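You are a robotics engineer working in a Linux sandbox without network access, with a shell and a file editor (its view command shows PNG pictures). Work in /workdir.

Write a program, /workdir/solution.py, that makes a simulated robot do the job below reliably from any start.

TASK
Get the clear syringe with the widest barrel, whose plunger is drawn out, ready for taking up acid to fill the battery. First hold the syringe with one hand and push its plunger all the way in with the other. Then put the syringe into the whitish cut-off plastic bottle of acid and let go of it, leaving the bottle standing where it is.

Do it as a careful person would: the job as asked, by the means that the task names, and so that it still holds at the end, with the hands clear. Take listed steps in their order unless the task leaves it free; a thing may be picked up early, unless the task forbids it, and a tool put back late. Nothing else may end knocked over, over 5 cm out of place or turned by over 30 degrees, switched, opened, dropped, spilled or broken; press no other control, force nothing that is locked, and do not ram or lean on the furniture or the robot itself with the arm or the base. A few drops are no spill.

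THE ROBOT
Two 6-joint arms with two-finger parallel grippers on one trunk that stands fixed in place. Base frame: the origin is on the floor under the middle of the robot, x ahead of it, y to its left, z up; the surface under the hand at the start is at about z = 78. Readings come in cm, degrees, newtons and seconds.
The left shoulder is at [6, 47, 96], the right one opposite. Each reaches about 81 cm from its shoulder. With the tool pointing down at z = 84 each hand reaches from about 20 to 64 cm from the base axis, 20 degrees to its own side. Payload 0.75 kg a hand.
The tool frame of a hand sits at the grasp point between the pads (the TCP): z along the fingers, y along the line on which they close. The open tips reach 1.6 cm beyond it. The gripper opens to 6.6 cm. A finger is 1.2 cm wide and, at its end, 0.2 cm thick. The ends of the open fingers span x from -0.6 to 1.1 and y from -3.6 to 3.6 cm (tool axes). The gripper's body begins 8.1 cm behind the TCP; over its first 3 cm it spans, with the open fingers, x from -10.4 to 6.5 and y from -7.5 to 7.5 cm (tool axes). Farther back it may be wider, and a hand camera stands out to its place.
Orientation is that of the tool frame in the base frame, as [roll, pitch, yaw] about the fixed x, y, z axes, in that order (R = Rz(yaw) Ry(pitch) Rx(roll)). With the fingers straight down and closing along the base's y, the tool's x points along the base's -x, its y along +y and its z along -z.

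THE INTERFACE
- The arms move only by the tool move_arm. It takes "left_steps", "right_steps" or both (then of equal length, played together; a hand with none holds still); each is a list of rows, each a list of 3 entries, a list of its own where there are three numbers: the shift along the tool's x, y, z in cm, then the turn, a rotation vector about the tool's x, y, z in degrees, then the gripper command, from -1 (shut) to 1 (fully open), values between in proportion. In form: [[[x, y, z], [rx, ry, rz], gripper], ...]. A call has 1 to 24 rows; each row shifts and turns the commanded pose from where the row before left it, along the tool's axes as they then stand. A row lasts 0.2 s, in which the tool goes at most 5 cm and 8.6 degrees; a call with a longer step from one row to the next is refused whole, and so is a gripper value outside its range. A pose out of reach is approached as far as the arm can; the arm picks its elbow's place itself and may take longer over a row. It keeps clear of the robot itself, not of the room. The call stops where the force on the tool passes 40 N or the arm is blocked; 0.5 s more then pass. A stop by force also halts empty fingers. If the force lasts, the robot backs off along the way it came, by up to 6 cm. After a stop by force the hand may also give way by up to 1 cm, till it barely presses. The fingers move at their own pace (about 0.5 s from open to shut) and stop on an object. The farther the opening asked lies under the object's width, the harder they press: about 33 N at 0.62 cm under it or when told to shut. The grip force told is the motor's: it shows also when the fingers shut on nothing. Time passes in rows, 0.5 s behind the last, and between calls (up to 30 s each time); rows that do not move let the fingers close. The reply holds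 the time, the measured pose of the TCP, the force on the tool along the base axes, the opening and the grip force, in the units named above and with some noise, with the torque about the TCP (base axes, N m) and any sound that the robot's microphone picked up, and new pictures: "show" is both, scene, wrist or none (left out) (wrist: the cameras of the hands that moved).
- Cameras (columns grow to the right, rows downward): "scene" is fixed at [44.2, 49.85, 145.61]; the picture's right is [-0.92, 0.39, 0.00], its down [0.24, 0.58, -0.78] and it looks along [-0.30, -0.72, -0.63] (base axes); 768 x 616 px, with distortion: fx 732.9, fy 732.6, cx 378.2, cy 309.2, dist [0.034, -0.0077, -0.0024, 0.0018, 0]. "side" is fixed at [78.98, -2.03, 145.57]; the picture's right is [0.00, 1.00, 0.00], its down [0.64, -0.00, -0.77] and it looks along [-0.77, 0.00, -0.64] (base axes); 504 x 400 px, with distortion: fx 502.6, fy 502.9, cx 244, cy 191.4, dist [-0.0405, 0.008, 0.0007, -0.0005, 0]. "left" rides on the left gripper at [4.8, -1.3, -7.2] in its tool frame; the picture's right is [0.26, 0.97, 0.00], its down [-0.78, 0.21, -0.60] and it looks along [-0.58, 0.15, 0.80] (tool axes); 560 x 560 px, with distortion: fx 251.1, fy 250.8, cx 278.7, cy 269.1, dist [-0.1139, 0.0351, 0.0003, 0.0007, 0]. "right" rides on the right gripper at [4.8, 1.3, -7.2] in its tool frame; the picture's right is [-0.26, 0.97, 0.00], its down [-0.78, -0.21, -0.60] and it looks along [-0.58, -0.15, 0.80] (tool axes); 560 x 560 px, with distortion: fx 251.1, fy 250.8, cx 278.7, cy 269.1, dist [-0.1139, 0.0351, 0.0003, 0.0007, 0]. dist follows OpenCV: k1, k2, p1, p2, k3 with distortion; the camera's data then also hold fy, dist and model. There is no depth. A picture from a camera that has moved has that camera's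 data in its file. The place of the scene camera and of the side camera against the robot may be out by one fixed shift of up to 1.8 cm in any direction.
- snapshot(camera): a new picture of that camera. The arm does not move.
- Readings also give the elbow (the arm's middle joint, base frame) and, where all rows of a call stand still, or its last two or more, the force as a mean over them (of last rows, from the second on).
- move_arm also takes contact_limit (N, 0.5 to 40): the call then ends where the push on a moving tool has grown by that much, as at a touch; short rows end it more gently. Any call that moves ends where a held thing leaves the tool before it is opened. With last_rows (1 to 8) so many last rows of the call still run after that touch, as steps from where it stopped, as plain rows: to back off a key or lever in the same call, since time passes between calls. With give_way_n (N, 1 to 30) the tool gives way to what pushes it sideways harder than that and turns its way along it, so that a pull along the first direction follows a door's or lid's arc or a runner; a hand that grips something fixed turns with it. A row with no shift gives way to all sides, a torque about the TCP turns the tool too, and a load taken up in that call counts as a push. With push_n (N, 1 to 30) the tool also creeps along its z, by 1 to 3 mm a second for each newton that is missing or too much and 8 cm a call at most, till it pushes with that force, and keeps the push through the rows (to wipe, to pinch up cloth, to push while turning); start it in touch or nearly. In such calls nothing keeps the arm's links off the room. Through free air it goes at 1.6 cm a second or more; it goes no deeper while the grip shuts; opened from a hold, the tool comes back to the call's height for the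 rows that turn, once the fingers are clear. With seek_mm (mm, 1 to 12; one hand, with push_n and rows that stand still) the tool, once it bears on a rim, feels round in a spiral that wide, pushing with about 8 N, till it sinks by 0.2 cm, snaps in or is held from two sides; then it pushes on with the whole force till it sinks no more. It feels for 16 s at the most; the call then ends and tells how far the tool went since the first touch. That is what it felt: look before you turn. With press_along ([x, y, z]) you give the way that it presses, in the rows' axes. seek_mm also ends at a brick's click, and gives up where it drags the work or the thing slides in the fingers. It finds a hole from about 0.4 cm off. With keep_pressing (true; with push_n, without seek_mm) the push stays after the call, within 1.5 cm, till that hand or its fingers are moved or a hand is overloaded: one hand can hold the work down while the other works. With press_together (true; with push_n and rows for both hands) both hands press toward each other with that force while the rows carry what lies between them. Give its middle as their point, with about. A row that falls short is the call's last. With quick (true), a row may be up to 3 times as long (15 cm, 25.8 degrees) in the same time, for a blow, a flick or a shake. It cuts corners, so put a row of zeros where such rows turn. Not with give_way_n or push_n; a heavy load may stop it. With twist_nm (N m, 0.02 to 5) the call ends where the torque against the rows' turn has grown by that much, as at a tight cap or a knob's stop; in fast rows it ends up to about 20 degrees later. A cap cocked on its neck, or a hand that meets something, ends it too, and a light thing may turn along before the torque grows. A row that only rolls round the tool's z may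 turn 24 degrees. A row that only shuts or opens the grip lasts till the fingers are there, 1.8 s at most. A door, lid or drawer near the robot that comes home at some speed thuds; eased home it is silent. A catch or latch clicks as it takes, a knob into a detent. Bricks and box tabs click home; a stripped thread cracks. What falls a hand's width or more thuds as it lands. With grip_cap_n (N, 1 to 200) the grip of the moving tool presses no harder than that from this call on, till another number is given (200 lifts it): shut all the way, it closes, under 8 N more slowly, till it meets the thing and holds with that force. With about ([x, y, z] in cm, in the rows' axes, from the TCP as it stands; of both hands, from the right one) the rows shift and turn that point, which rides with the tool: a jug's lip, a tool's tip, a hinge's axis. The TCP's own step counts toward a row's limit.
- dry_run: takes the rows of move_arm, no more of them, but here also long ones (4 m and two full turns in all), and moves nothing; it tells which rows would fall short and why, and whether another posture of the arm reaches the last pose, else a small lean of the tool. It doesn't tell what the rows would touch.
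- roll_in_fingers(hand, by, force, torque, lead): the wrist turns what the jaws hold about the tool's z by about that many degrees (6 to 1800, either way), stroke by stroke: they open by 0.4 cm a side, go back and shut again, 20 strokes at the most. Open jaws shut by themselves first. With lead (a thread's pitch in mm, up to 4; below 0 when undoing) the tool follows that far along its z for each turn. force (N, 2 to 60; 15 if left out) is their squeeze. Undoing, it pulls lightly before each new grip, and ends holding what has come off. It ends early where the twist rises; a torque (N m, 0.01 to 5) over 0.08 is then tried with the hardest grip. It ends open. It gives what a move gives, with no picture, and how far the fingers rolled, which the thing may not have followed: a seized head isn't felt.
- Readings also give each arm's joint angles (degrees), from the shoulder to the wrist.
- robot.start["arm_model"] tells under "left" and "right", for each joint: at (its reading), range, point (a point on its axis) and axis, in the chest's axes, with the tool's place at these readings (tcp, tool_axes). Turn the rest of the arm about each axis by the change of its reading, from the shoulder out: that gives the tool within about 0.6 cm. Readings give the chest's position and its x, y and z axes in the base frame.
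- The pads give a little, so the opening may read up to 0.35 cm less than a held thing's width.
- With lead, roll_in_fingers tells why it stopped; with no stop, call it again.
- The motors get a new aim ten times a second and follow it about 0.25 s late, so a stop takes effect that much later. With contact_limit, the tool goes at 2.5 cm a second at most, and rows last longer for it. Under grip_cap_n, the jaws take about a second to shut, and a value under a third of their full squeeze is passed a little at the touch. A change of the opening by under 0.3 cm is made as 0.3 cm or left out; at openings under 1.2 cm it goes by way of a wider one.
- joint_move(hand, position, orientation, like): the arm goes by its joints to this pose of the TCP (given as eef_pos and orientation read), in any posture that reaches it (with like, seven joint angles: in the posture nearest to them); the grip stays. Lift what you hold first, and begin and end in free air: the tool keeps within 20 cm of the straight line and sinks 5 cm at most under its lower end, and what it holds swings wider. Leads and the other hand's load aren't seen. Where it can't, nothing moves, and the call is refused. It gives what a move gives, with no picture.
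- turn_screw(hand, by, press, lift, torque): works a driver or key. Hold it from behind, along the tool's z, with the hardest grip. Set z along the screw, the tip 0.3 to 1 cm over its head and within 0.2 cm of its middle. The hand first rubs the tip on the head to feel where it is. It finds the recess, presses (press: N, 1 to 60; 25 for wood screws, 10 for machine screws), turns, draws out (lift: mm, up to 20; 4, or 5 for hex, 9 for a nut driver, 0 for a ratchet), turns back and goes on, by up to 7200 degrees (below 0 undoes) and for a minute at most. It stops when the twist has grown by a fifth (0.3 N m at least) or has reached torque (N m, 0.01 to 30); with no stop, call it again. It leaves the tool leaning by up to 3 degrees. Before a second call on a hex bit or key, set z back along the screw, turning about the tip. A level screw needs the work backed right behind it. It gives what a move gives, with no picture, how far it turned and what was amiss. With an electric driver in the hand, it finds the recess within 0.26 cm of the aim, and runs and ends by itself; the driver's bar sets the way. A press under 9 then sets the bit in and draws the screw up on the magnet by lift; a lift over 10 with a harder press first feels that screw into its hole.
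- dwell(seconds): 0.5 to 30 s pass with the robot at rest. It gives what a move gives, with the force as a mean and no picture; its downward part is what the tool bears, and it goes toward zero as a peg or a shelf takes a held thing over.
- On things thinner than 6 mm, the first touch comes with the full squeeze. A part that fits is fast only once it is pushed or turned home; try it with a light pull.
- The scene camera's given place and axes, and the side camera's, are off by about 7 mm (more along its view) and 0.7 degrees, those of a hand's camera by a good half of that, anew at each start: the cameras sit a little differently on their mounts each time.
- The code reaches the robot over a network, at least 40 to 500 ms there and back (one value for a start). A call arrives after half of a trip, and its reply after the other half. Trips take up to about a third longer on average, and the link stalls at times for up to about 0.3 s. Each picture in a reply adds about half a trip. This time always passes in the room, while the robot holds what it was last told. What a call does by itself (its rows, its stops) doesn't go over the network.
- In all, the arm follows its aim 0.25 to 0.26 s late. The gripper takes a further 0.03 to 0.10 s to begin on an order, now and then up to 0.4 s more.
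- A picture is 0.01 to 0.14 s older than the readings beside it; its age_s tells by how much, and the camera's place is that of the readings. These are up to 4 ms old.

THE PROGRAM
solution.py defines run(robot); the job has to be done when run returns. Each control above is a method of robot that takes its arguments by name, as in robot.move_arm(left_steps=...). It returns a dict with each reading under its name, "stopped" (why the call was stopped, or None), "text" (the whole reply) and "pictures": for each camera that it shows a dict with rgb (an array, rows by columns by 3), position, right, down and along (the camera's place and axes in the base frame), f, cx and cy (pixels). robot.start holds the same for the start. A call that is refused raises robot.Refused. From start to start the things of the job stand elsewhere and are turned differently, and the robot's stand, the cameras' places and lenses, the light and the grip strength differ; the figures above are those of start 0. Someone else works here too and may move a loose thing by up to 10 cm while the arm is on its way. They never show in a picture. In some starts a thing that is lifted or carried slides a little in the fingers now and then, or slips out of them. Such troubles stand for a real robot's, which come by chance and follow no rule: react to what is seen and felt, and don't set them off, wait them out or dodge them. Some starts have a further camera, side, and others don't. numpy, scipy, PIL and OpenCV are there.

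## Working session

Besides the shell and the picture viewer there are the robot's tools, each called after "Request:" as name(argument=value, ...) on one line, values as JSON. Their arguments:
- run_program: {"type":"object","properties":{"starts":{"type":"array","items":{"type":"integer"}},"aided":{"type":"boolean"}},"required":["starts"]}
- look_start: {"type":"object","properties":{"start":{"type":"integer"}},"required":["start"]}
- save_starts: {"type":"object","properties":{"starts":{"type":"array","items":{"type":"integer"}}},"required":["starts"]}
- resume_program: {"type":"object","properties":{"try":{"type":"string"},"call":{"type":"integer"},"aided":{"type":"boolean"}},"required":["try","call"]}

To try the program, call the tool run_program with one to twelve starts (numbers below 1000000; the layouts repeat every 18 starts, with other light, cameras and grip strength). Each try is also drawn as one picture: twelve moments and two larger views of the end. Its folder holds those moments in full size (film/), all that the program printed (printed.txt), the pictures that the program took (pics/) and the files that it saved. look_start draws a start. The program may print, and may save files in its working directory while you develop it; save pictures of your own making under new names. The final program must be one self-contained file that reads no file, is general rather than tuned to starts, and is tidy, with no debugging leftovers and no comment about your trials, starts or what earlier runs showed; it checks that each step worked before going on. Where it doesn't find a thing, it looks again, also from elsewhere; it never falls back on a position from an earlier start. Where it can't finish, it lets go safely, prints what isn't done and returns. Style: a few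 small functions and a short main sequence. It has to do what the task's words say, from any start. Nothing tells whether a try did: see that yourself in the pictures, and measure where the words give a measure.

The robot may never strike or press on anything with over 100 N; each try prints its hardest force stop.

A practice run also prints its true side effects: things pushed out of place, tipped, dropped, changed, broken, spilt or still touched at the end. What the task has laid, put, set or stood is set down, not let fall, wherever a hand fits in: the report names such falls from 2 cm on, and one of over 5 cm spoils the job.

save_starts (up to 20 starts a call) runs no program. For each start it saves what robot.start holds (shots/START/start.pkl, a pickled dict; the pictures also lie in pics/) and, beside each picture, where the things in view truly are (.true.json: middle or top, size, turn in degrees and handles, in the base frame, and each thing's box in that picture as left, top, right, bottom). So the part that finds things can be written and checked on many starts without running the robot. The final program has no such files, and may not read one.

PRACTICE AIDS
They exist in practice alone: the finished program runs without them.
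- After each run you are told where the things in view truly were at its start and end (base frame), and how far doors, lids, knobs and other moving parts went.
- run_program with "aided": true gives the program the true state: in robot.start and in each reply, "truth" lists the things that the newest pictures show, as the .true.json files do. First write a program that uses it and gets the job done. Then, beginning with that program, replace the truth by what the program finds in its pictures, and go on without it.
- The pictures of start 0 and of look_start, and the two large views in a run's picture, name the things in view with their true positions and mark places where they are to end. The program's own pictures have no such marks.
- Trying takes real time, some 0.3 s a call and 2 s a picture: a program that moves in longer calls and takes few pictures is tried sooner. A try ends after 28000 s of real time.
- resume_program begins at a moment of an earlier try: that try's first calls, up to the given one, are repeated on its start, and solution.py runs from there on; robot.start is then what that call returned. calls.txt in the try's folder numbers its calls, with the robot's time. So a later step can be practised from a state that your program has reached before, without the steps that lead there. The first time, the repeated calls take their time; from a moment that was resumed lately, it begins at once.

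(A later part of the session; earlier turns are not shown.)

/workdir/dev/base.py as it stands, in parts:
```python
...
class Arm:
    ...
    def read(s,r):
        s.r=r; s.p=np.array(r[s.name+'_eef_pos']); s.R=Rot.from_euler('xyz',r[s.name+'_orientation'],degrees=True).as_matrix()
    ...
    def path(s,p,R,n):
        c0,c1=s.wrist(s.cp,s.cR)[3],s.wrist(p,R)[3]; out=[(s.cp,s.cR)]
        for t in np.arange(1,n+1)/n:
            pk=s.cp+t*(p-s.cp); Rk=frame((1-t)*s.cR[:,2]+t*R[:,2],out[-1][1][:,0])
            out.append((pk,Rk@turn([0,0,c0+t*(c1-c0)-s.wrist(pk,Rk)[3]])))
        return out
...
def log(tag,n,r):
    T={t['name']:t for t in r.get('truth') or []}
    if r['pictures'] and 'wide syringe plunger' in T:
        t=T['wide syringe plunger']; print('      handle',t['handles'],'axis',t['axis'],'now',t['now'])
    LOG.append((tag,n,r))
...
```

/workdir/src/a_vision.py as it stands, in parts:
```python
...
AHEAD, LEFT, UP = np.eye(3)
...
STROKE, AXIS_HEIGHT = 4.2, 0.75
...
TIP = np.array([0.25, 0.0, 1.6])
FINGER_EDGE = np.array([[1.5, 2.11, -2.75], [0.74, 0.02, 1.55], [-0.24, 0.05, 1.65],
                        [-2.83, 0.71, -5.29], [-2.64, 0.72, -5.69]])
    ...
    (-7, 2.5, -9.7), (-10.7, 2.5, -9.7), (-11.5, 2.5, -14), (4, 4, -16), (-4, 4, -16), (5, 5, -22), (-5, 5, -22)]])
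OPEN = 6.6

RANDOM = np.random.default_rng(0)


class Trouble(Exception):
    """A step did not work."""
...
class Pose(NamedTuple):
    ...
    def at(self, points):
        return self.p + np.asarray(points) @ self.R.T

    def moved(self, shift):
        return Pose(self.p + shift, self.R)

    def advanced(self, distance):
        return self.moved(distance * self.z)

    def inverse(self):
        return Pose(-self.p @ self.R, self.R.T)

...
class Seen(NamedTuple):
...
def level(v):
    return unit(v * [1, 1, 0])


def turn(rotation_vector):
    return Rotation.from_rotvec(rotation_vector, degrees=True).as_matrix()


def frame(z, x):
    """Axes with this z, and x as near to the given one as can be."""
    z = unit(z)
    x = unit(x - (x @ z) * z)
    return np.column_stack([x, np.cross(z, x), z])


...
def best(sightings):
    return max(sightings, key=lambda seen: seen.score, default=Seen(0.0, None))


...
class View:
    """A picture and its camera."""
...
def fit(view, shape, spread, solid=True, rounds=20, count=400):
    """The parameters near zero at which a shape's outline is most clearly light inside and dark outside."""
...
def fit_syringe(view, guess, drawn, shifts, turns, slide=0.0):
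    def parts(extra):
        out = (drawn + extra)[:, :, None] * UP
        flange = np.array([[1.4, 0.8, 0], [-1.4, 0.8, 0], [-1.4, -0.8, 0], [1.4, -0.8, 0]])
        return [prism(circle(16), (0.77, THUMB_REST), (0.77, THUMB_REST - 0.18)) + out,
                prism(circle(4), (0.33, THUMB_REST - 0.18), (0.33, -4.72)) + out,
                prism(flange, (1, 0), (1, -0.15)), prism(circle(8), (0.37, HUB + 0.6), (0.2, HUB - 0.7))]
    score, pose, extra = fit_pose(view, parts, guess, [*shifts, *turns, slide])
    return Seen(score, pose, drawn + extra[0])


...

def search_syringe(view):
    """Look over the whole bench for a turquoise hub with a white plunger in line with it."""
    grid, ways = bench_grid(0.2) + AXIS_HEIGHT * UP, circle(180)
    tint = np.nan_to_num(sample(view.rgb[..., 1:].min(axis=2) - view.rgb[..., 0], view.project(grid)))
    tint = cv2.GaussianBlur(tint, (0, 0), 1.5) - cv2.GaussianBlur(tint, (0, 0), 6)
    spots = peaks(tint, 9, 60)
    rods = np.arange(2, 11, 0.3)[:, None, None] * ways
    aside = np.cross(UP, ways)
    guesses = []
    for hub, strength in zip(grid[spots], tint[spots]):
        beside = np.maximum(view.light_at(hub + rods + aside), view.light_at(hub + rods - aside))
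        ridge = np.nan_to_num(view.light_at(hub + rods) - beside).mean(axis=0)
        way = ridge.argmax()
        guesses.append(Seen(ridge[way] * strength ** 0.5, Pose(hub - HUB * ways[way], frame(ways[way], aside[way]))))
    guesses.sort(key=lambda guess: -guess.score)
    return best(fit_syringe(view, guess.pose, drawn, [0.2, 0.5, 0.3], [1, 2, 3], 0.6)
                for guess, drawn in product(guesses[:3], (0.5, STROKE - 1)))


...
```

View /workdir/dev/b.png

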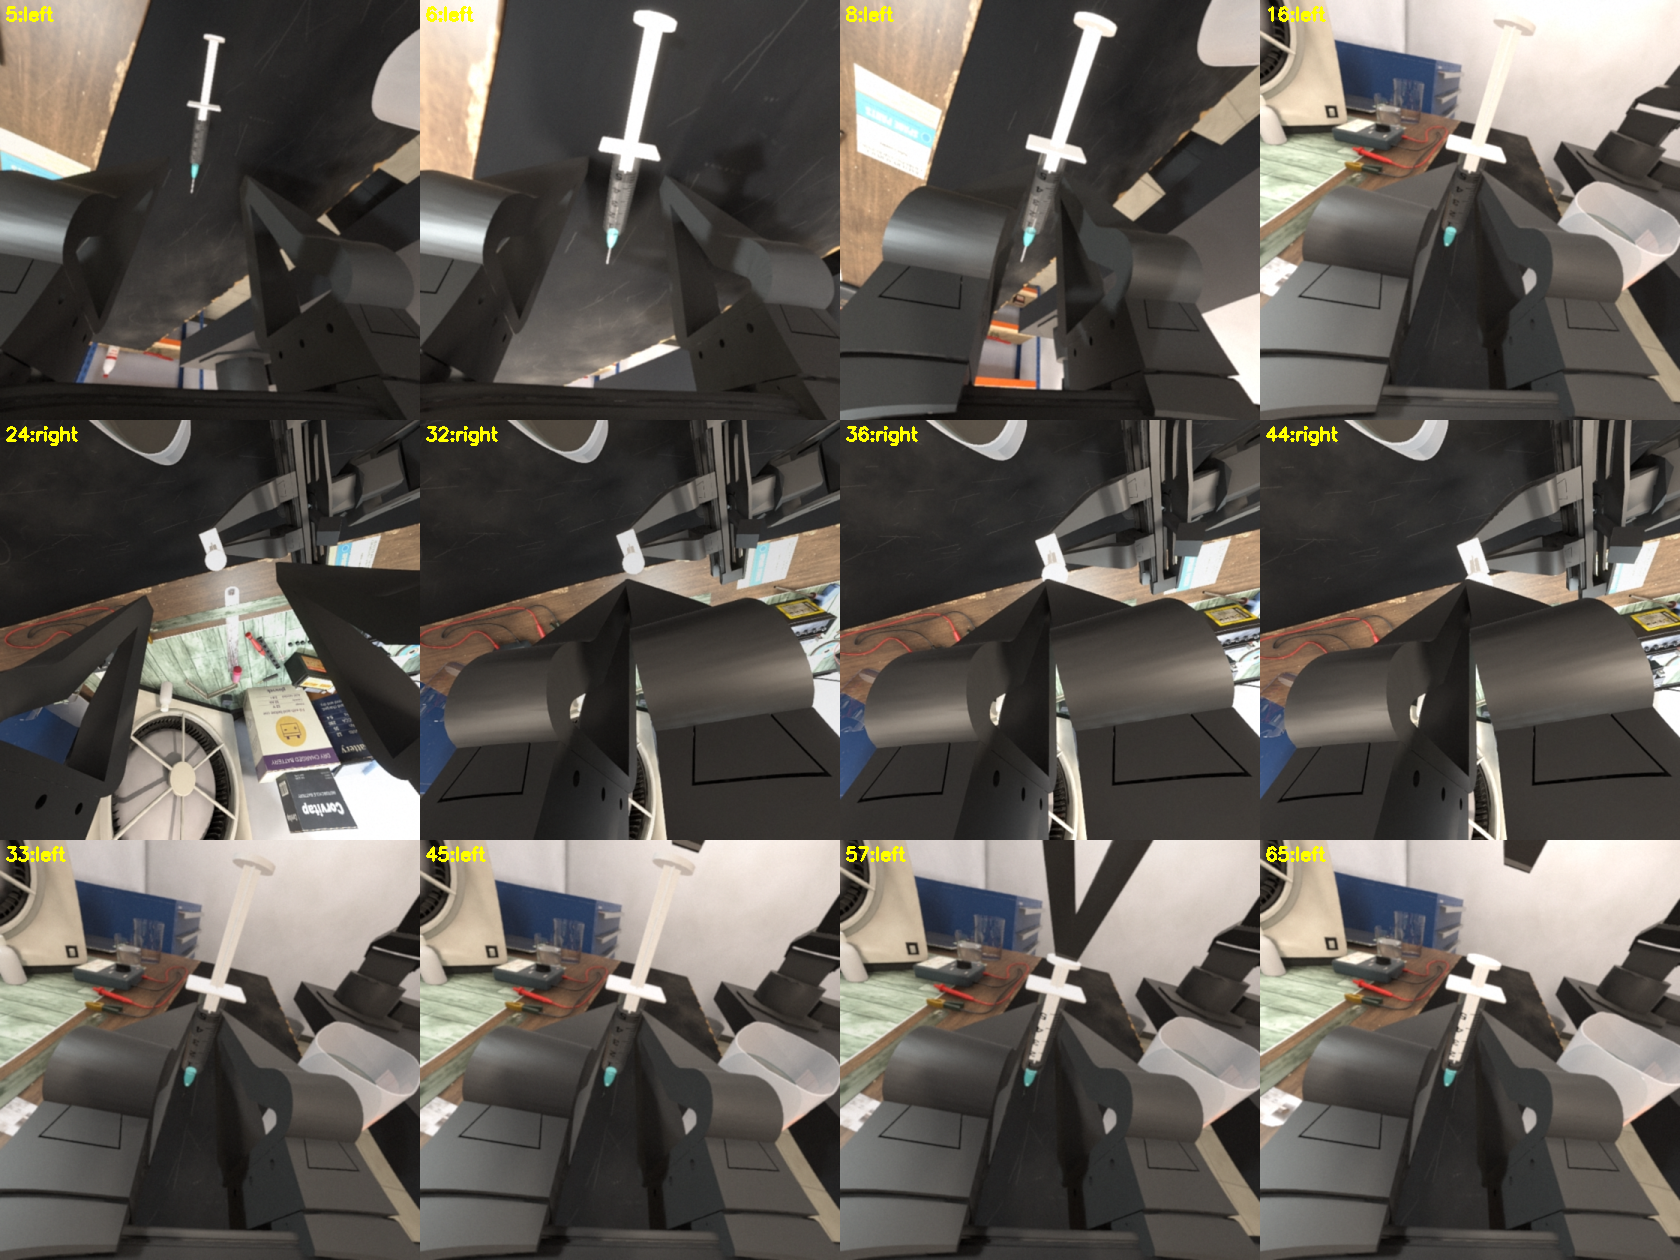

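View /workdir/dev/a.png

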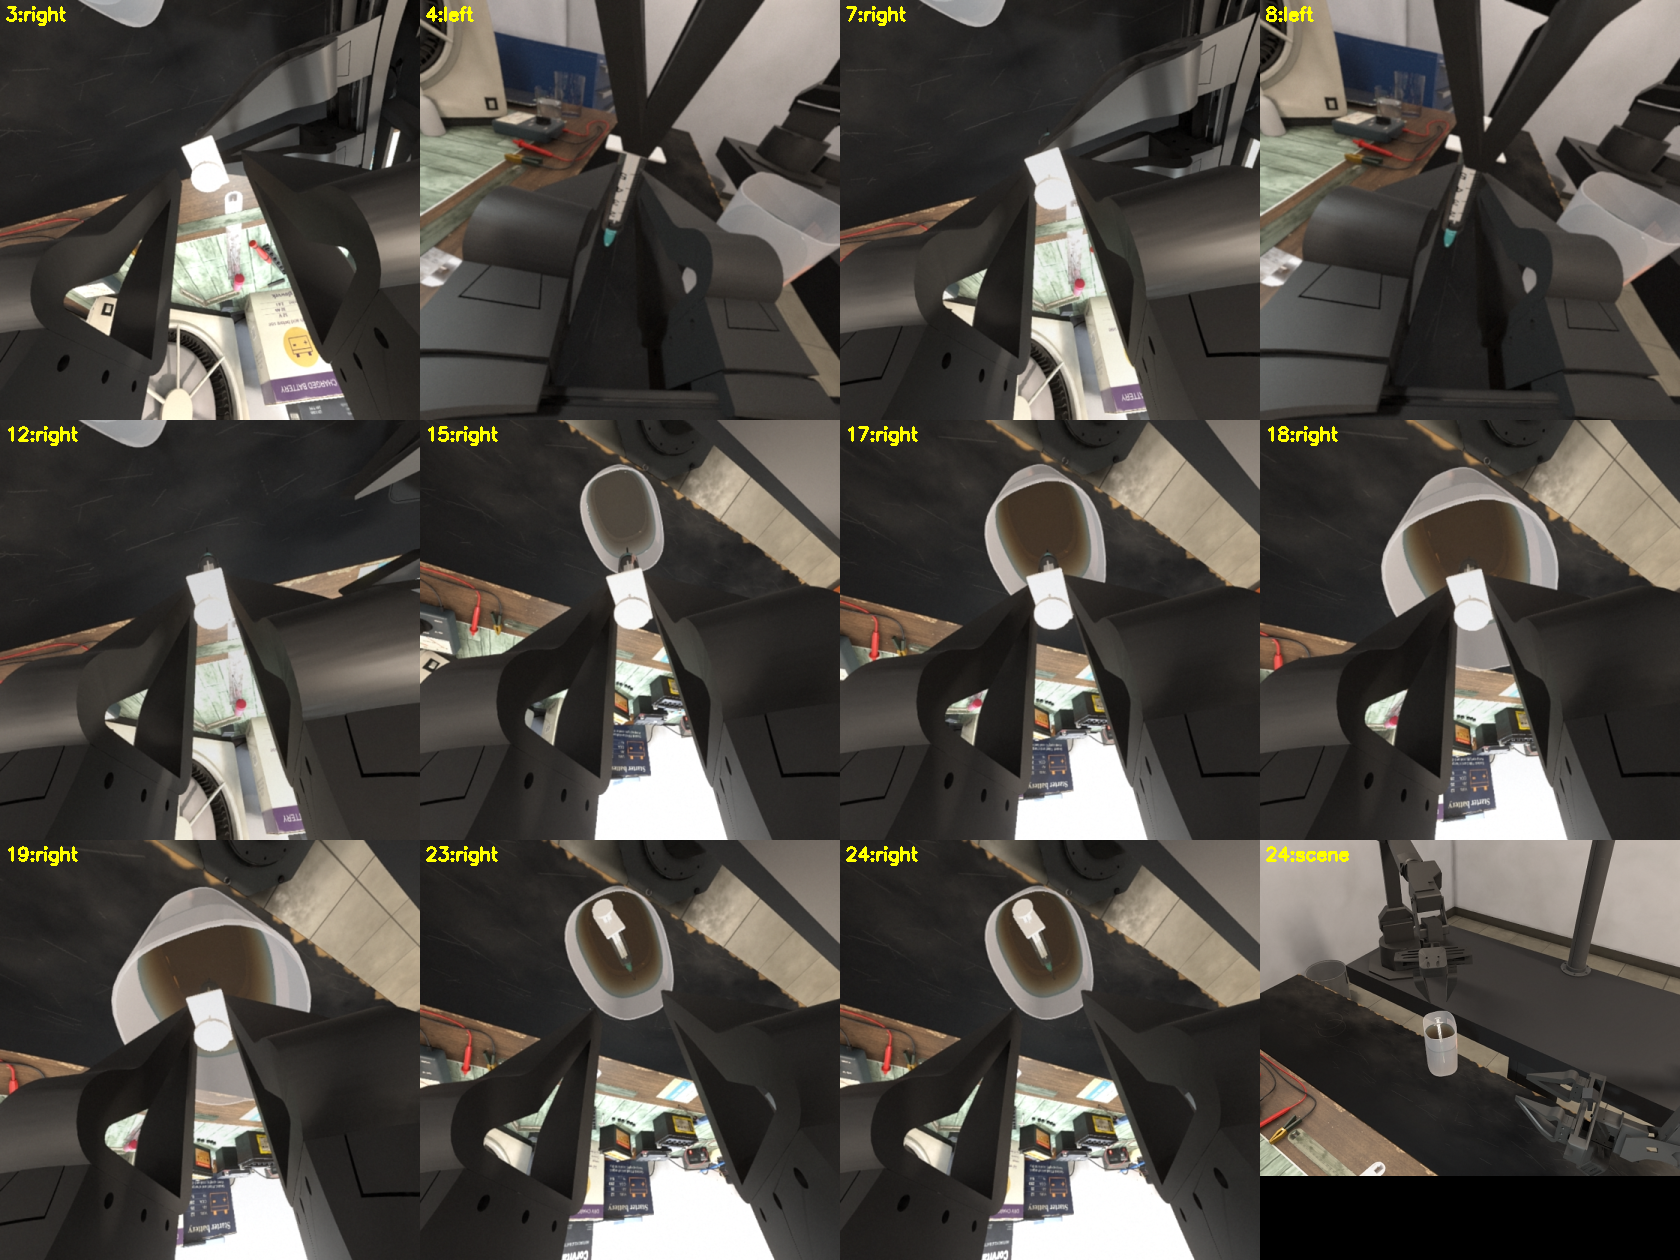

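```bash
cd /workdir && python3 -c "
import pickle,json,glob,numpy as np
d=pickle.load(open('shots/0/start.pkl','rb')); print(list(d)); print(d['arm_model']['left'])
for s in range(36):
    T={}
    for f in glob.glob(f'shots/{s}/pics/*.true.json'): T.update({o['name']:o for o in json.load(open(f))['things']})
    if s==0: print(list(T))
    d=pickle.load(open(f'shots/{s}/start.pkl','rb'))
    if s<20: print(s,T['wide syringe']['centre'],T['wide syringe plunger']['axis'],T['wide syringe plunger']['now'],T['cut-off plastic bottle']['centre'],T['cut-off plastic bottle']['yaw'],d['left_eef_pos'],d['right_eef_pos'])
"; python3 dev/t7.py scene $(seq 18 35)
```

```text
['stopped', 'text', 'time_s', 'left_eef_pos', 'left_orientation', 'left_contact_force', 'left_ft_torque', 'left_grip_width', 'left_grasp_force', 'left_joint angles', 'left_elbow', 'right_eef_pos', 'right_orientation', 'right_contact_force', 'right_ft_torque', 'right_grip_width', 'right_grasp_force', 'right_joint angles', 'right_elbow', 'chest position', 'chest axes', 'pictures', 'arm_model']
{'at': [59.59, 9.78, 0.0, 64.66, 0.13, 106.23, 59.56], 'range': [[-175.0, 175.0], [-104.0, 70.0], [0.0, 0.0], [2.0, 178.0], [-175.0, 175.0], [-105.0, 126.0], [-175.0, 175.0]], 'point': [[6.0, 47.0, -4.81], [6.0, 47.0, 0.0], [6.0, 47.0, 0.0], [11.55, 37.55, 28.55], [21.3, 20.93, 33.92], [26.18, 12.62, 36.6], [26.1, 12.72, 26.13]], 'axis': [[0.0, 0.0, -1.0], [0.8624, 0.5062, 0.0], [0.0, 0.0, 0.0], [0.8624, 0.5062, 0.0], [-0.4877, 0.8308, -0.2682], [0.8627, 0.5057, -0.0021], [0.0078, -0.009, 0.9999]], 'slides': [False, False, False, False, False, False, False], 'tcp': [26.03, 12.8, 16.63], 'tool_axes': [[-1.0, 0.0002, 0.007], [0.0003, 1.0, 0.009], [-0.007, 0.009, -0.9999]]}
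['wide syringe', 'wide syringe plunger', 'cut-off plastic bottle', 'blue and yellow business card', 'white business card', 'tarnished steel ruler']
0 [24.6, 6.8, 78.7] [0.91, 0.41, 0.02] 3.5 [38.3, -12.6, 84.3] -27.0 [26.03, 12.81, 112.66] [28.34, -6.32, 109.04]
1 [38.6, 0.3, 78.7] [0.22, 0.97, 0.02] 3.5 [40.1, -19.1, 84.3] -13.0 [26.99, 10.75, 111.99] [31.53, -16.2, 109.07]
2 [35.9, -4.4, 78.7] [-0.14, 0.99, 0.02] 3.5 [28.1, -39.8, 84.3] 130.0 [28.25, 6.77, 108.91] [37.53, -29.89, 109.14]
3 [42.6, 14.5, 78.7] [-0.29, -0.96, 0.02] 3.5 [53.2, -9.8, 84.3] 178.0 [29.87, 19.16, 111.47] [27.45, -9.44, 109.06]
4 [43.2, 4.9, 78.7] [0.38, -0.92, 0.02] 3.5 [29.8, -12.1, 84.3] 44.0 [28.18, 7.03, 108.94] [30.31, -18.39, 109.08]
5 [45.8, 4.4, 78.7] [-0.98, -0.2, 0.02] 3.5 [34.0, -25.3, 84.3] 8.0 [26.97, 10.83, 109.04] [29.91, -18.94, 109.16]
6 [24.5, -8.0, 78.7] [0.19, 0.98, 0.02] 3.5 [35.5, -17.2, 84.3] -78.0 [28.27, 6.57, 109.04] [31.78, -27.28, 111.86]
7 [41.2, 3.3, 78.7] [-0.14, 0.99, 0.02] 3.5 [42.9, -19.7, 84.3] -85.0 [26.72, 11.38, 109.02] [27.06, -10.45, 108.96]
8 [27.6, 23.0, 78.7] [0.92, -0.4, 0.02] 3.5 [40.6, 10.5, 84.3] -90.0 [27.07, 31.9, 117.17] [30.06, -46.95, 115.78]
9 [37.0, 2.8, 78.7] [0.64, 0.77, 0.02] 3.5 [39.3, -16.5, 84.3] 104.0 [26.08, 12.81, 109.12] [27.43, -9.7, 112.83]
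10 [46.4, 0.0, 78.7] [0.72, -0.7, 0.02] 3.5 [46.1, -29.3, 84.3] -70.0 [28.59, 5.19, 109.03] [36.77, -27.71, 109.11]
11 [28.8, -12.1, 78.7] [0.71, 0.7, 0.02] 3.5 [34.9, -25.0, 84.3] -15.0 [39.7, 46.95, 112.22] [31.1, -27.96, 112.76]
12 [25.0, 3.3, 78.7] [-0.2, -0.98, 0.02] 3.5 [39.6, -17.7, 84.3] 90.0 [28.11, 7.35, 109.01] [27.93, -21.91, 114.78]
13 [44.2, 1.0, 78.7] [-0.03, 1.0, 0.02] 3.5 [37.7, -22.7, 84.3] -178.0 [27.22, 10.2, 109.09] [27.49, -9.24, 109.04]
14 [31.0, 18.4, 78.7] [0.99, -0.1, 0.02] 3.5 [41.7, -21.2, 84.3] -47.0 [34.22, 24.05, 109.12] [28.57, -5.36, 111.09]
15 [40.2, 8.2, 78.7] [-0.72, 0.7, 0.02] 3.5 [42.3, -18.0, 84.3] -127.0 [29.52, 19.69, 114.27] [28.15, -6.93, 109.01]
16 [53.2, 8.9, 78.7] [-0.99, 0.12, 0.02] 3.5 [60.3, -11.7, 84.3] -73.0 [29.92, 18.99, 109.1] [26.86, -11.03, 111.43]
17 [31.6, 6.1, 78.7] [-0.38, -0.92, 0.02] 3.5 [33.2, -16.2, 84.3] -91.0 [26.84, 11.05, 111.11] [30.04, -18.78, 109.1]
18 [24.6, 6.8, 78.7] [0.91, 0.4, 0.02] 3.5 [38.3, -12.6, 84.3] -27.0 [34.59, 23.53, 109.13] [27.88, -8.16, 108.99]
19 [38.6, 0.3, 78.7] [0.22, 0.97, 0.02] 3.5 [40.1, -19.1, 84.3] -13.0 [26.85, 11.07, 109.05] [31.21, -16.84, 111.55]
18 front 19.0 19.0 (20) | scene S 0.78 0.9 1d 3.6 B 0.70 0.9 1d 0.9 1.0
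19 front 18.5 18.0 (20) | scene S 0.84 2.3 1d 3.7 B 0.79 1.9 -0d 0.9 1.0
20 front 18.0 18.0 (20) | scene S 0.84 1.3 1d 3.8 B 0.79 0.8 1d 0.9 1.0
21 front 39.0 39.0 (-32) | scene S 0.83 1.1 0d 3.7 B 0.81 0.9 -1d 0.9 1.0
22 front 24.5 24.5 (-32) | scene S 0.83 1.5 1d 3.7 B 0.70 1.3 -1d 0.9 1.0
23 front 23.5 23.5 (25) | scene S 0.82 1.0 1d 3.7 B 0.72 0.9 0d 1.0 1.0
24 front 20.0 20.0 (20) | scene S 0.77 1.1 1d 3.8 B 0.59 0.9 -2d 0.9 1.0
25 front 24.0 23.5 (25) | scene S 0.81 0.9 1d 3.8 B 0.65 0.9 1d 0.9 1.0
26 front 21.0 21.0 (-32) | scene S 0.82 1.7 1d 3.5 B 0.78 1.7 1d 0.9 1.0
27 front 19.5 19.0 (20) | scene S 0.82 0.4 1d 3.6 B 0.83 0.3 1d 0.9 0.9
28 front 23.0 23.0 (25) | scene S 0.81 1.7 2d 3.6 B 0.77 1.1 1d 0.9 1.0
29 front 19.0 19.0 (-32) | scene S 0.82 0.5 2d 3.6 B 0.77 0.4 2d 0.9 1.0
30 front 19.5 19.5 (20) | scene S 0.80 0.5 1d 3.7 B 0.75 0.8 -1d 0.9 1.0
31 front 24.5 25.5 (-32) | scene S 0.81 1.5 1d 3.8 B 0.68 0.8 2d 0.8 0.9
32 front 21.5 21.5 (20) | scene S 0.80 2.2 1d 3.7 B 0.75 1.7 -2d 0.8 0.9
33 front 35.5 35.5 (-32) | scene S 0.75 1.4 2d 3.5 B 0.75 1.4 1d 0.8 1.0
34 front 44.5 45.5 (-32) | scene S 0.80 0.8 1d 3.7 B 0.78 0.3 0d 0.9 1.0
35 front 20.0 19.0 (20) | scene S 0.82 1.6 1d 3.6 B 0.66 1.4 2d 0.9 1.0
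```

```bash
cd /workdir && python3 - <<'E'
s=open('src/a_vision.py').read()
s=s.replace('''def search_syringe(view):''','''def fit_fingers(view, tips, width):
    """How far the open fingers lie from where their camera should see them, along the tool's axes."""
    def shape(q):
        return [tips.at((FINGER_EDGE[::side] + width / 2 * LEFT) * [1, side, 1] - TIP + q[:, None]) for side in (-1, 1)]
    return fit(view, shape, np.full(3, 0.4), solid=False)


def search_syringe(view):''')
open('src/a_vision.py','w').write(s)
E
cat > dev/t8.py <<'E'
import sys,pickle,time; sys.path.insert(0,'src')
from a_vision import *
np.set_printoptions(precision=2, suppress=True, linewidth=200)
def pose(r,h): return Pose(np.array(r[h+'_eef_pos']),Rotation.from_euler('xyz',r[h+'_orientation'],degrees=True).as_matrix())@Pose(TIP,np.eye(3))
Q={}
for st in (4,2,7,16):
    L=pickle.load(open(f'runs/005_start{st}/log.pkl','rb'))
    for h,idx in [('left',[1,2,3]),('right',[7,8,9])]:
        r=L[idx[-1]][2]; pic=dict(r['pictures'][h],rgb=np.max([L[i][2]['pictures'][h]['rgb'] for i in idx],0))
        o=[fit_fingers(View(pic),pose(r,h),r[h+'_grip_width']) for k in range(3)]; Q[st,h]=o[0][0]
        print(st,h,[(q,round(s,2)) for q,s in o])
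L=pickle.load(open('runs/003_start4/log.pkl','rb'))+pickle.load(open('runs/004_start4/log.pkl','rb'))
st={}
held=Pose(np.array([3,0,-.75]),frame(AHEAD,LEFT))
for i,(t,n,r) in enumerate(L):
    st.update(r)
    if i<8 or i>75: continue
    for h in ('left','right'):
        if h in r['pictures']:
            T={t['name']:t for t in r['truth']}; now=T['wide syringe plunger']['now']
            v=View(r['pictures'][h],-pose(st,h).R@Q[4,h]); H=pose(st,'left')
            if h=='left':
                s=best(fit_syringe(v,H@held,d,[.3,.3,.6],[4,4,8],1.0) for d in (.5,3.2))
            else: s=fit_syringe(v,H@held,now,[1,1,.7],[3,3,6],0)
            x=H.inverse()@s.pose
            if i==8: held=x
            print(i,t,h,f'{s.score:.2f} {s.drawn:.2f} ({now})',x.p,x.z,x.R[:,0])
E
python3 dev/t8.py
```

```text
4 left [(array([-0.18, -0.24,  0.66]), 0.78), (array([-0.18, -0.24,  0.66]), 0.78), (array([-0.18, -0.24,  0.66]), 0.78)]
4 right [(array([ 0.53,  0.04, -0.21]), 0.75), (array([ 0.53,  0.04, -0.21]), 0.75), (array([ 0.53,  0.04, -0.21]), 0.75)]
2 left [(array([ 0.95, -0.68, -0.35]), 0.73), (array([ 0.95, -0.68, -0.35]), 0.73), (array([ 0.95, -0.68, -0.35]), 0.73)]
2 right [(array([ 0.27, -0.51,  0.88]), 0.81), (array([ 0.27, -0.51,  0.88]), 0.81), (array([ 0.27, -0.51,  0.88]), 0.81)]
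7 left [(array([ 0.33, -0.03, -0.02]), 0.77), (array([ 0.33, -0.03, -0.02]), 0.77), (array([ 0.33, -0.03, -0.02]), 0.77)]
7 right [(array([ 0.03, -0.31,  1.08]), 0.79), (array([ 0.03, -0.31,  1.09]), 0.79), (array([ 0.03, -0.31,  1.09]), 0.79)]
16 left [(array([-0.38,  0.37,  1.05]), 0.73), (array([-0.38,  0.37,  1.05]), 0.73), (array([-0.38,  0.37,  1.05]), 0.73)]
16 right [(array([ 0.23, -0.5 ,  0.16]), 0.75), (array([ 0.23, -0.5 ,  0.16]), 0.75), (array([ 0.23, -0.5 ,  0.16]), 0.75)]
8 lift left 0.81 3.53 (3.5) [ 1.9   0.02 -0.97] [1.   0.01 0.  ] [-0.01  1.    0.01]
9 turn left 0.51 0.48 (3.5) [ 1.84  0.09 -0.83] [1.   0.01 0.  ] [-0.01  1.   -0.03]
16 look left 0.56 3.34 (3.5) [ 1.79  0.04 -0.74] [1.   0.01 0.02] [-0.01  1.    0.  ]
24 look right 0.82 3.50 (3.5) [ 2.21 -0.88 -1.52] [1.   0.09 0.01] [-0.09  0.99  0.11]
25 snap left 0.55 3.34 (3.5) [ 1.79  0.02 -0.73] [1.   0.01 0.02] [-0.01  1.    0.  ]
32 look right 0.78 3.50 (3.5) [ 2.38 -0.87 -1.49] [1.   0.09 0.01] [-0.09  0.99  0.1 ]
33 snap left 0.53 3.38 (3.5) [ 1.76  0.02 -0.69] [1.   0.01 0.02] [-0.01  1.   -0.01]
36 look right 0.69 3.50 (3.5) [ 1.65 -1.   -1.49] [ 0.99  0.14 -0.01] [-0.14  0.98  0.1 ]
37 snap left 0.58 -1.15 (3.5) [ 1.91 -0.05 -1.03] [1.   0.01 0.03] [-0.01  1.   -0.03]
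44 look right 0.63 3.50 (3.5) [ 1.2  -1.12 -1.47] [ 0.97  0.26 -0.  ] [-0.25  0.96  0.11]
45 snap left 0.54 3.34 (3.5) [ 1.77  0.02 -0.73] [1.   0.   0.02] [-0.    1.   -0.01]
46 push right 0.58 3.50 (3.5) [ 0.77 -1.26 -1.46] [ 0.97  0.25 -0.02] [-0.25  0.96  0.13]
47 snap left 0.54 3.34 (3.5) [ 1.78  0.02 -0.74] [1.   0.   0.02] [-0.  1. -0.]
48 push right 0.61 2.74 (2.74) [ 1.54 -0.96 -1.42] [ 0.96  0.28 -0.02] [-0.28  0.95  0.1 ]
49 snap left 0.59 2.81 (2.74) [ 1.88 -0.03 -1.  ] [ 1.    0.   -0.01] [-0.    1.    0.02]
50 push right 0.59 1.87 (1.87) [ 1.77 -0.9  -1.47] [ 0.98  0.21 -0.03] [-0.21  0.97  0.12]
51 snap left 0.69 1.93 (1.87) [ 1.84 -0.   -0.89] [1.   0.   0.01] [-0.    1.    0.01]
52 push right 0.56 1.11 (1.11) [ 1.85 -0.87 -1.47] [ 0.99  0.14 -0.  ] [-0.14  0.98  0.12]
53 snap left 0.73 1.18 (1.11) [ 1.83 -0.   -0.86] [1.   0.   0.01] [-0.    1.    0.01]
54 push right 0.55 0.26 (0.26) [ 2.06 -0.82 -1.45] [0.99 0.16 0.01] [-0.16  0.98  0.11]
55 snap left 0.77 0.32 (0.26) [ 1.87  0.01 -0.83] [1.   0.   0.01] [-0.  1.  0.]
56 push right 0.52 0.00 (-0.0) [ 2.   -0.81 -1.44] [0.99 0.17 0.01] [-0.17  0.98  0.12]
57 snap left 0.76 0.05 (-0.0) [ 1.83  0.02 -0.85] [1.   0.01 0.03] [-0.01  1.    0.02]
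58 push right 0.51 0.00 (-0.0) [ 1.88 -0.85 -1.45] [0.99 0.17 0.01] [-0.17  0.98  0.12]
59 snap left 0.77 0.05 (-0.0) [ 1.84  0.01 -0.86] [1.   0.01 0.03] [-0.01  1.    0.01]
60 push right 0.52 -0.00 (-0.0) [ 1.99 -0.82 -1.49] [0.98 0.19 0.  ] [-0.19  0.98  0.12]
61 snap left 0.77 0.05 (-0.0) [ 1.85  0.01 -0.9 ] [1.   0.01 0.03] [-0.01  1.    0.01]
62 push right 0.52 0.00 (-0.0) [ 2.   -0.78 -1.46] [ 0.98  0.19 -0.  ] [-0.19  0.98  0.12]
63 snap left 0.78 0.04 (-0.0) [ 1.82  0.05 -0.87] [1.   0.01 0.02] [-0.01  1.    0.01]
64 back right 0.80 -0.00 (-0.0) [ 2.13 -0.86 -1.47] [0.99 0.11 0.05] [-0.11  0.99  0.1 ]
65 snap left 0.77 0.08 (-0.0) [ 1.87  0.02 -0.94] [1.   0.01 0.02] [-0.01  1.    0.02]
66 start left 0.76 0.08 (-0.0) [ 1.87  0.01 -0.92] [1.   0.01 0.02] [-0.01  1.    0.02]
67 snap left 0.74 0.08 (-0.0) [ 1.87  0.01 -0.92] [1.   0.01 0.02] [-0.01  1.    0.02]
69 down right 0.73 -0.00 (-0.0) [ 2.14 -0.8  -1.42] [0.99 0.14 0.04] [-0.14  0.98  0.11]
70 snap left 0.62 -1.10 (-0.0) [ 1.82  0.02 -0.82] [1.   0.01 0.  ] [-0.01  1.    0.01]
71 down right 0.61 0.00 (-0.0) [ 2.38 -0.66 -1.45] [1.   0.08 0.01] [-0.08  0.99  0.09]
72 snap left 0.36 -2.14 (-0.0) [ 1.82  0.03 -0.82] [ 1.    0.01 -0.  ] [-0.01  1.    0.02]
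73 grip right 0.72 0.00 (-0.0) [ 2.38 -0.74 -1.42] [0.98 0.19 0.04] [-0.19  0.98  0.08]
74 snap left 0.44 -1.97 (-0.0) [ 1.85  0.02 -0.84] [1.   0.   0.01] [-0.    1.   -0.03]
75 open left 0.48 -2.81 (-0.0) [ 1.71  0.11 -0.57] [ 1.   -0.   -0.04] [-0.   1.  -0.1]
```

```bash
cd /workdir && python3 - <<'E'
s=open('src/a_vision.py').read()
s=s.replace("out = (drawn + extra)[:, :, None] * UP","out = np.clip(drawn + extra, 0, STROKE)[:, :, None] * UP")
s=s.replace("return Seen(score, pose, drawn + extra[0])","return Seen(score, pose, np.clip(drawn + extra[0], 0, STROKE))")
s=s.replace("OPEN = 6.6\n","OPEN = 6.6\n\nCLEAR = 0.58                           # score from which a fitted outline is believed\n")
open('src/a_vision.py','w').write(s)
E
cat > src/b_arm.py <<'E'


# ---------------------------------------------------------------- moving

class Arm:
    """One arm and what it holds. Its poses are those of the point between the fingertips."""

    def __init__(self, robot, name, readings):
        self.robot, self.name, self.readings = robot, name, readings
        model = readings["arm_model"][name]
        joints = np.array([*model["point"][1::2], model["tcp"]])
        self.shoulder = joints[0] + readings["chest position"]
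        self.side = np.sign(self.shoulder[1])
        self.upper, self.fore, self.hand = np.linalg.norm(np.diff(joints, axis=0), axis=1)
        self.aim, self.opening = self.pose, OPEN
        self.camera_error = None
        self.held = None

    @property
    def pose(self):
        axes = Rotation.from_euler("xyz", self.readings[self.name + "_orientation"], degrees=True).as_matrix()
        return Pose(self.readings[self.name + "_eef_pos"] + axes @ TIP, axes)

    @property
    def width(self):
        return self.readings[self.name + "_grip_width"]

    @property
    def syringe(self):
        return self.pose @ self.held

    def outward(self, point):
        return level(point - self.shoulder)

    def view(self, picture=None):
        picture = picture or self.robot.snapshot(camera=self.name)["pictures"][self.name]
        return View(picture, -self.pose.R @ self.camera_error)

    def posture(self, pose):
        """The wrist's distance from the shoulder, the upper arm's lean and the three wrist angles."""
        wrist = pose.at(-TIP - self.hand * UP) - self.shoulder
        reach = np.linalg.norm(wrist)
        links = np.array([self.upper, self.fore])
        bends = np.arccos(np.clip((links ** 2 + reach ** 2 - links[::-1] ** 2) / (2 * links * reach), -1, 1))
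        upper, fore = np.arccos(wrist[2] / reach) + bends * [-1, 1]
        forearm = Rotation.from_euler("ZY", [np.arctan2(wrist[1], wrist[0]), fore]).as_matrix()
        m = forearm.T @ pose.R
        return reach, *np.degrees([upper, np.arctan2(m[1, 2], m[0, 2]), np.arccos(np.clip(m[2, 2], -1, 1)),
                                   np.arctan2(m[2, 1], -m[2, 0])])

    def strain(self, pose):
        """Zero for a pose that the arm takes with ease, else about how many cm it lies beyond that."""
        reach, upper, swivel, pitch, roll = self.posture(pose)
        angles = np.array([upper - 64, abs(swivel) - 160, pitch - 118, 25 - pitch, abs(roll) - 168])
        return max(reach - 57.5, 22 - reach, 0) + np.maximum(angles, 0).sum() / 4

    def path(self, goal, count):
        """Poses on a straight line to the goal, kept within reach and within the wrist's roll."""
        first, last = (np.array(self.posture(pose))[[2, 4]] for pose in (self.aim, goal))
        if abs(last[1] - first[1]) > 338:
            last[1] += 360 * np.sign(first[1])
        poses = [self.aim]
        for t in np.arange(1, count + 1) / count:
            z = (1 - t) * self.aim.z + t * goal.z
            pose = Pose((1 - t) * self.aim.p + t * goal.p, frame(z, poses[-1].R[:, 0]))
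            pose = pose.moved(-max(self.posture(pose)[0] - 59.5, 0) * self.outward(pose.p))
            _, _, swivel, _, roll = self.posture(pose)
            wanted = np.clip((1 - t) * first.sum() + t * last.sum() - swivel, -172, 172)
            poses.append(Pose(pose.p, pose.R @ turn((wanted - roll) * UP)))
        return poses

    def rows(self, goal, step):
        count = int(np.linalg.norm(goal.p - self.aim.p) / step) + 1
        while count < 200:
            poses = self.path(goal, count)
            steps = [before.inverse() @ after for before, after in zip(poses, poses[1:])]
            rows = np.array([[p, Rotation.from_matrix(R).as_rotvec(degrees=True)] for p, R in steps])
            excess = (np.linalg.norm(rows, axis=2) / [4.8, 8]).max()
            if excess <= 1:
                return rows.tolist()
            count = int(count * excess) + 1
        raise Trouble(f"the {self.name} arm has no smooth way to its goal")

    def play(self, rows):
        rows = [[*row, 2 * self.opening / OPEN - 1] for row in rows]
        for first in range(0, len(rows), 24):
            self.readings.update(self.robot.move_arm(**{self.name + "_steps": rows[first:first + 24]}))
            stopped = self.readings["stopped"]
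            if stopped:
                self.aim = self.pose
            if self.held is not None and self.width < 0.3:
                self.held = None
                raise Trouble(f"the syringe has left the {self.name} hand")
            if stopped:
                raise Trouble(f"the {self.name} arm was stopped: {stopped}")

    def go(self, goal, step=2.5):
        self.aim, rows = self.aim, self.rows(goal, step)
        for shift, rotation in rows:
            self.aim = self.aim @ Pose(np.array(shift), turn(rotation))
        self.play(rows)

    def grip(self, opening):
        self.opening, self.held = opening, None
        self.play(np.zeros((3, 2, 3)).tolist())

    def nudge(self, goal, advance):
        """Advance the aim along the goal's axis and centre on it, by the wrist: the big joints stick."""
        gap = goal.p - self.pose.p
        gap -= (gap @ goal.z) * goal.z
        swing = np.degrees(np.cross(goal.z, gap) / (self.hand + TIP[2]))
        swing *= min(1, 1.2 / (np.linalg.norm(swing) + 1e-6))
        roll = Rotation.from_matrix(goal.R @ self.pose.R.T).as_rotvec(degrees=True) @ self.aim.z
        self.go(Pose(self.aim.p + 0.8 * gap + advance * goal.z, turn(0.8 * swing + roll * self.aim.z) @ self.aim.R), 0.5)

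    def ease(self, goal):
        """Creep along the goal's axis up to it."""
        for _ in range(30):
            ahead = (goal.p - self.pose.p) @ goal.z
            if ahead < 0.15:
                return
            if (self.aim.p - self.pose.p) @ goal.z > 2.5:
                break
            self.nudge(goal, min(ahead, max(1.0, ahead / 2)))
        raise Trouble(f"the {self.name} hand met something on its way")

    def withdraw(self, distance):
        self.go(self.pose.advanced(-distance), 1.0)

    def travel(self, goal):
        """Go over the bottle's height, and come down along the goal's axis."""
        def raised(pose):
            return pose.moved(max(CRUISE - pose.p[2], 0) * UP)
        if self.aim.p[2] < CRUISE - 1:
            self.go(raised(self.aim))
        self.go(raised(goal))
        self.go(goal)

    def park(self):
        self.travel(Pose(self.shoulder + [22, -5 * self.side, 14], frame(-UP, -AHEAD)))
E
grep -n "RIM, BOTTLE_HALF" src/a_vision.py
```

```text
17:RIM, BOTTLE_HALF = TABLE + 12.3, np.array([4.9, 3.6])
```

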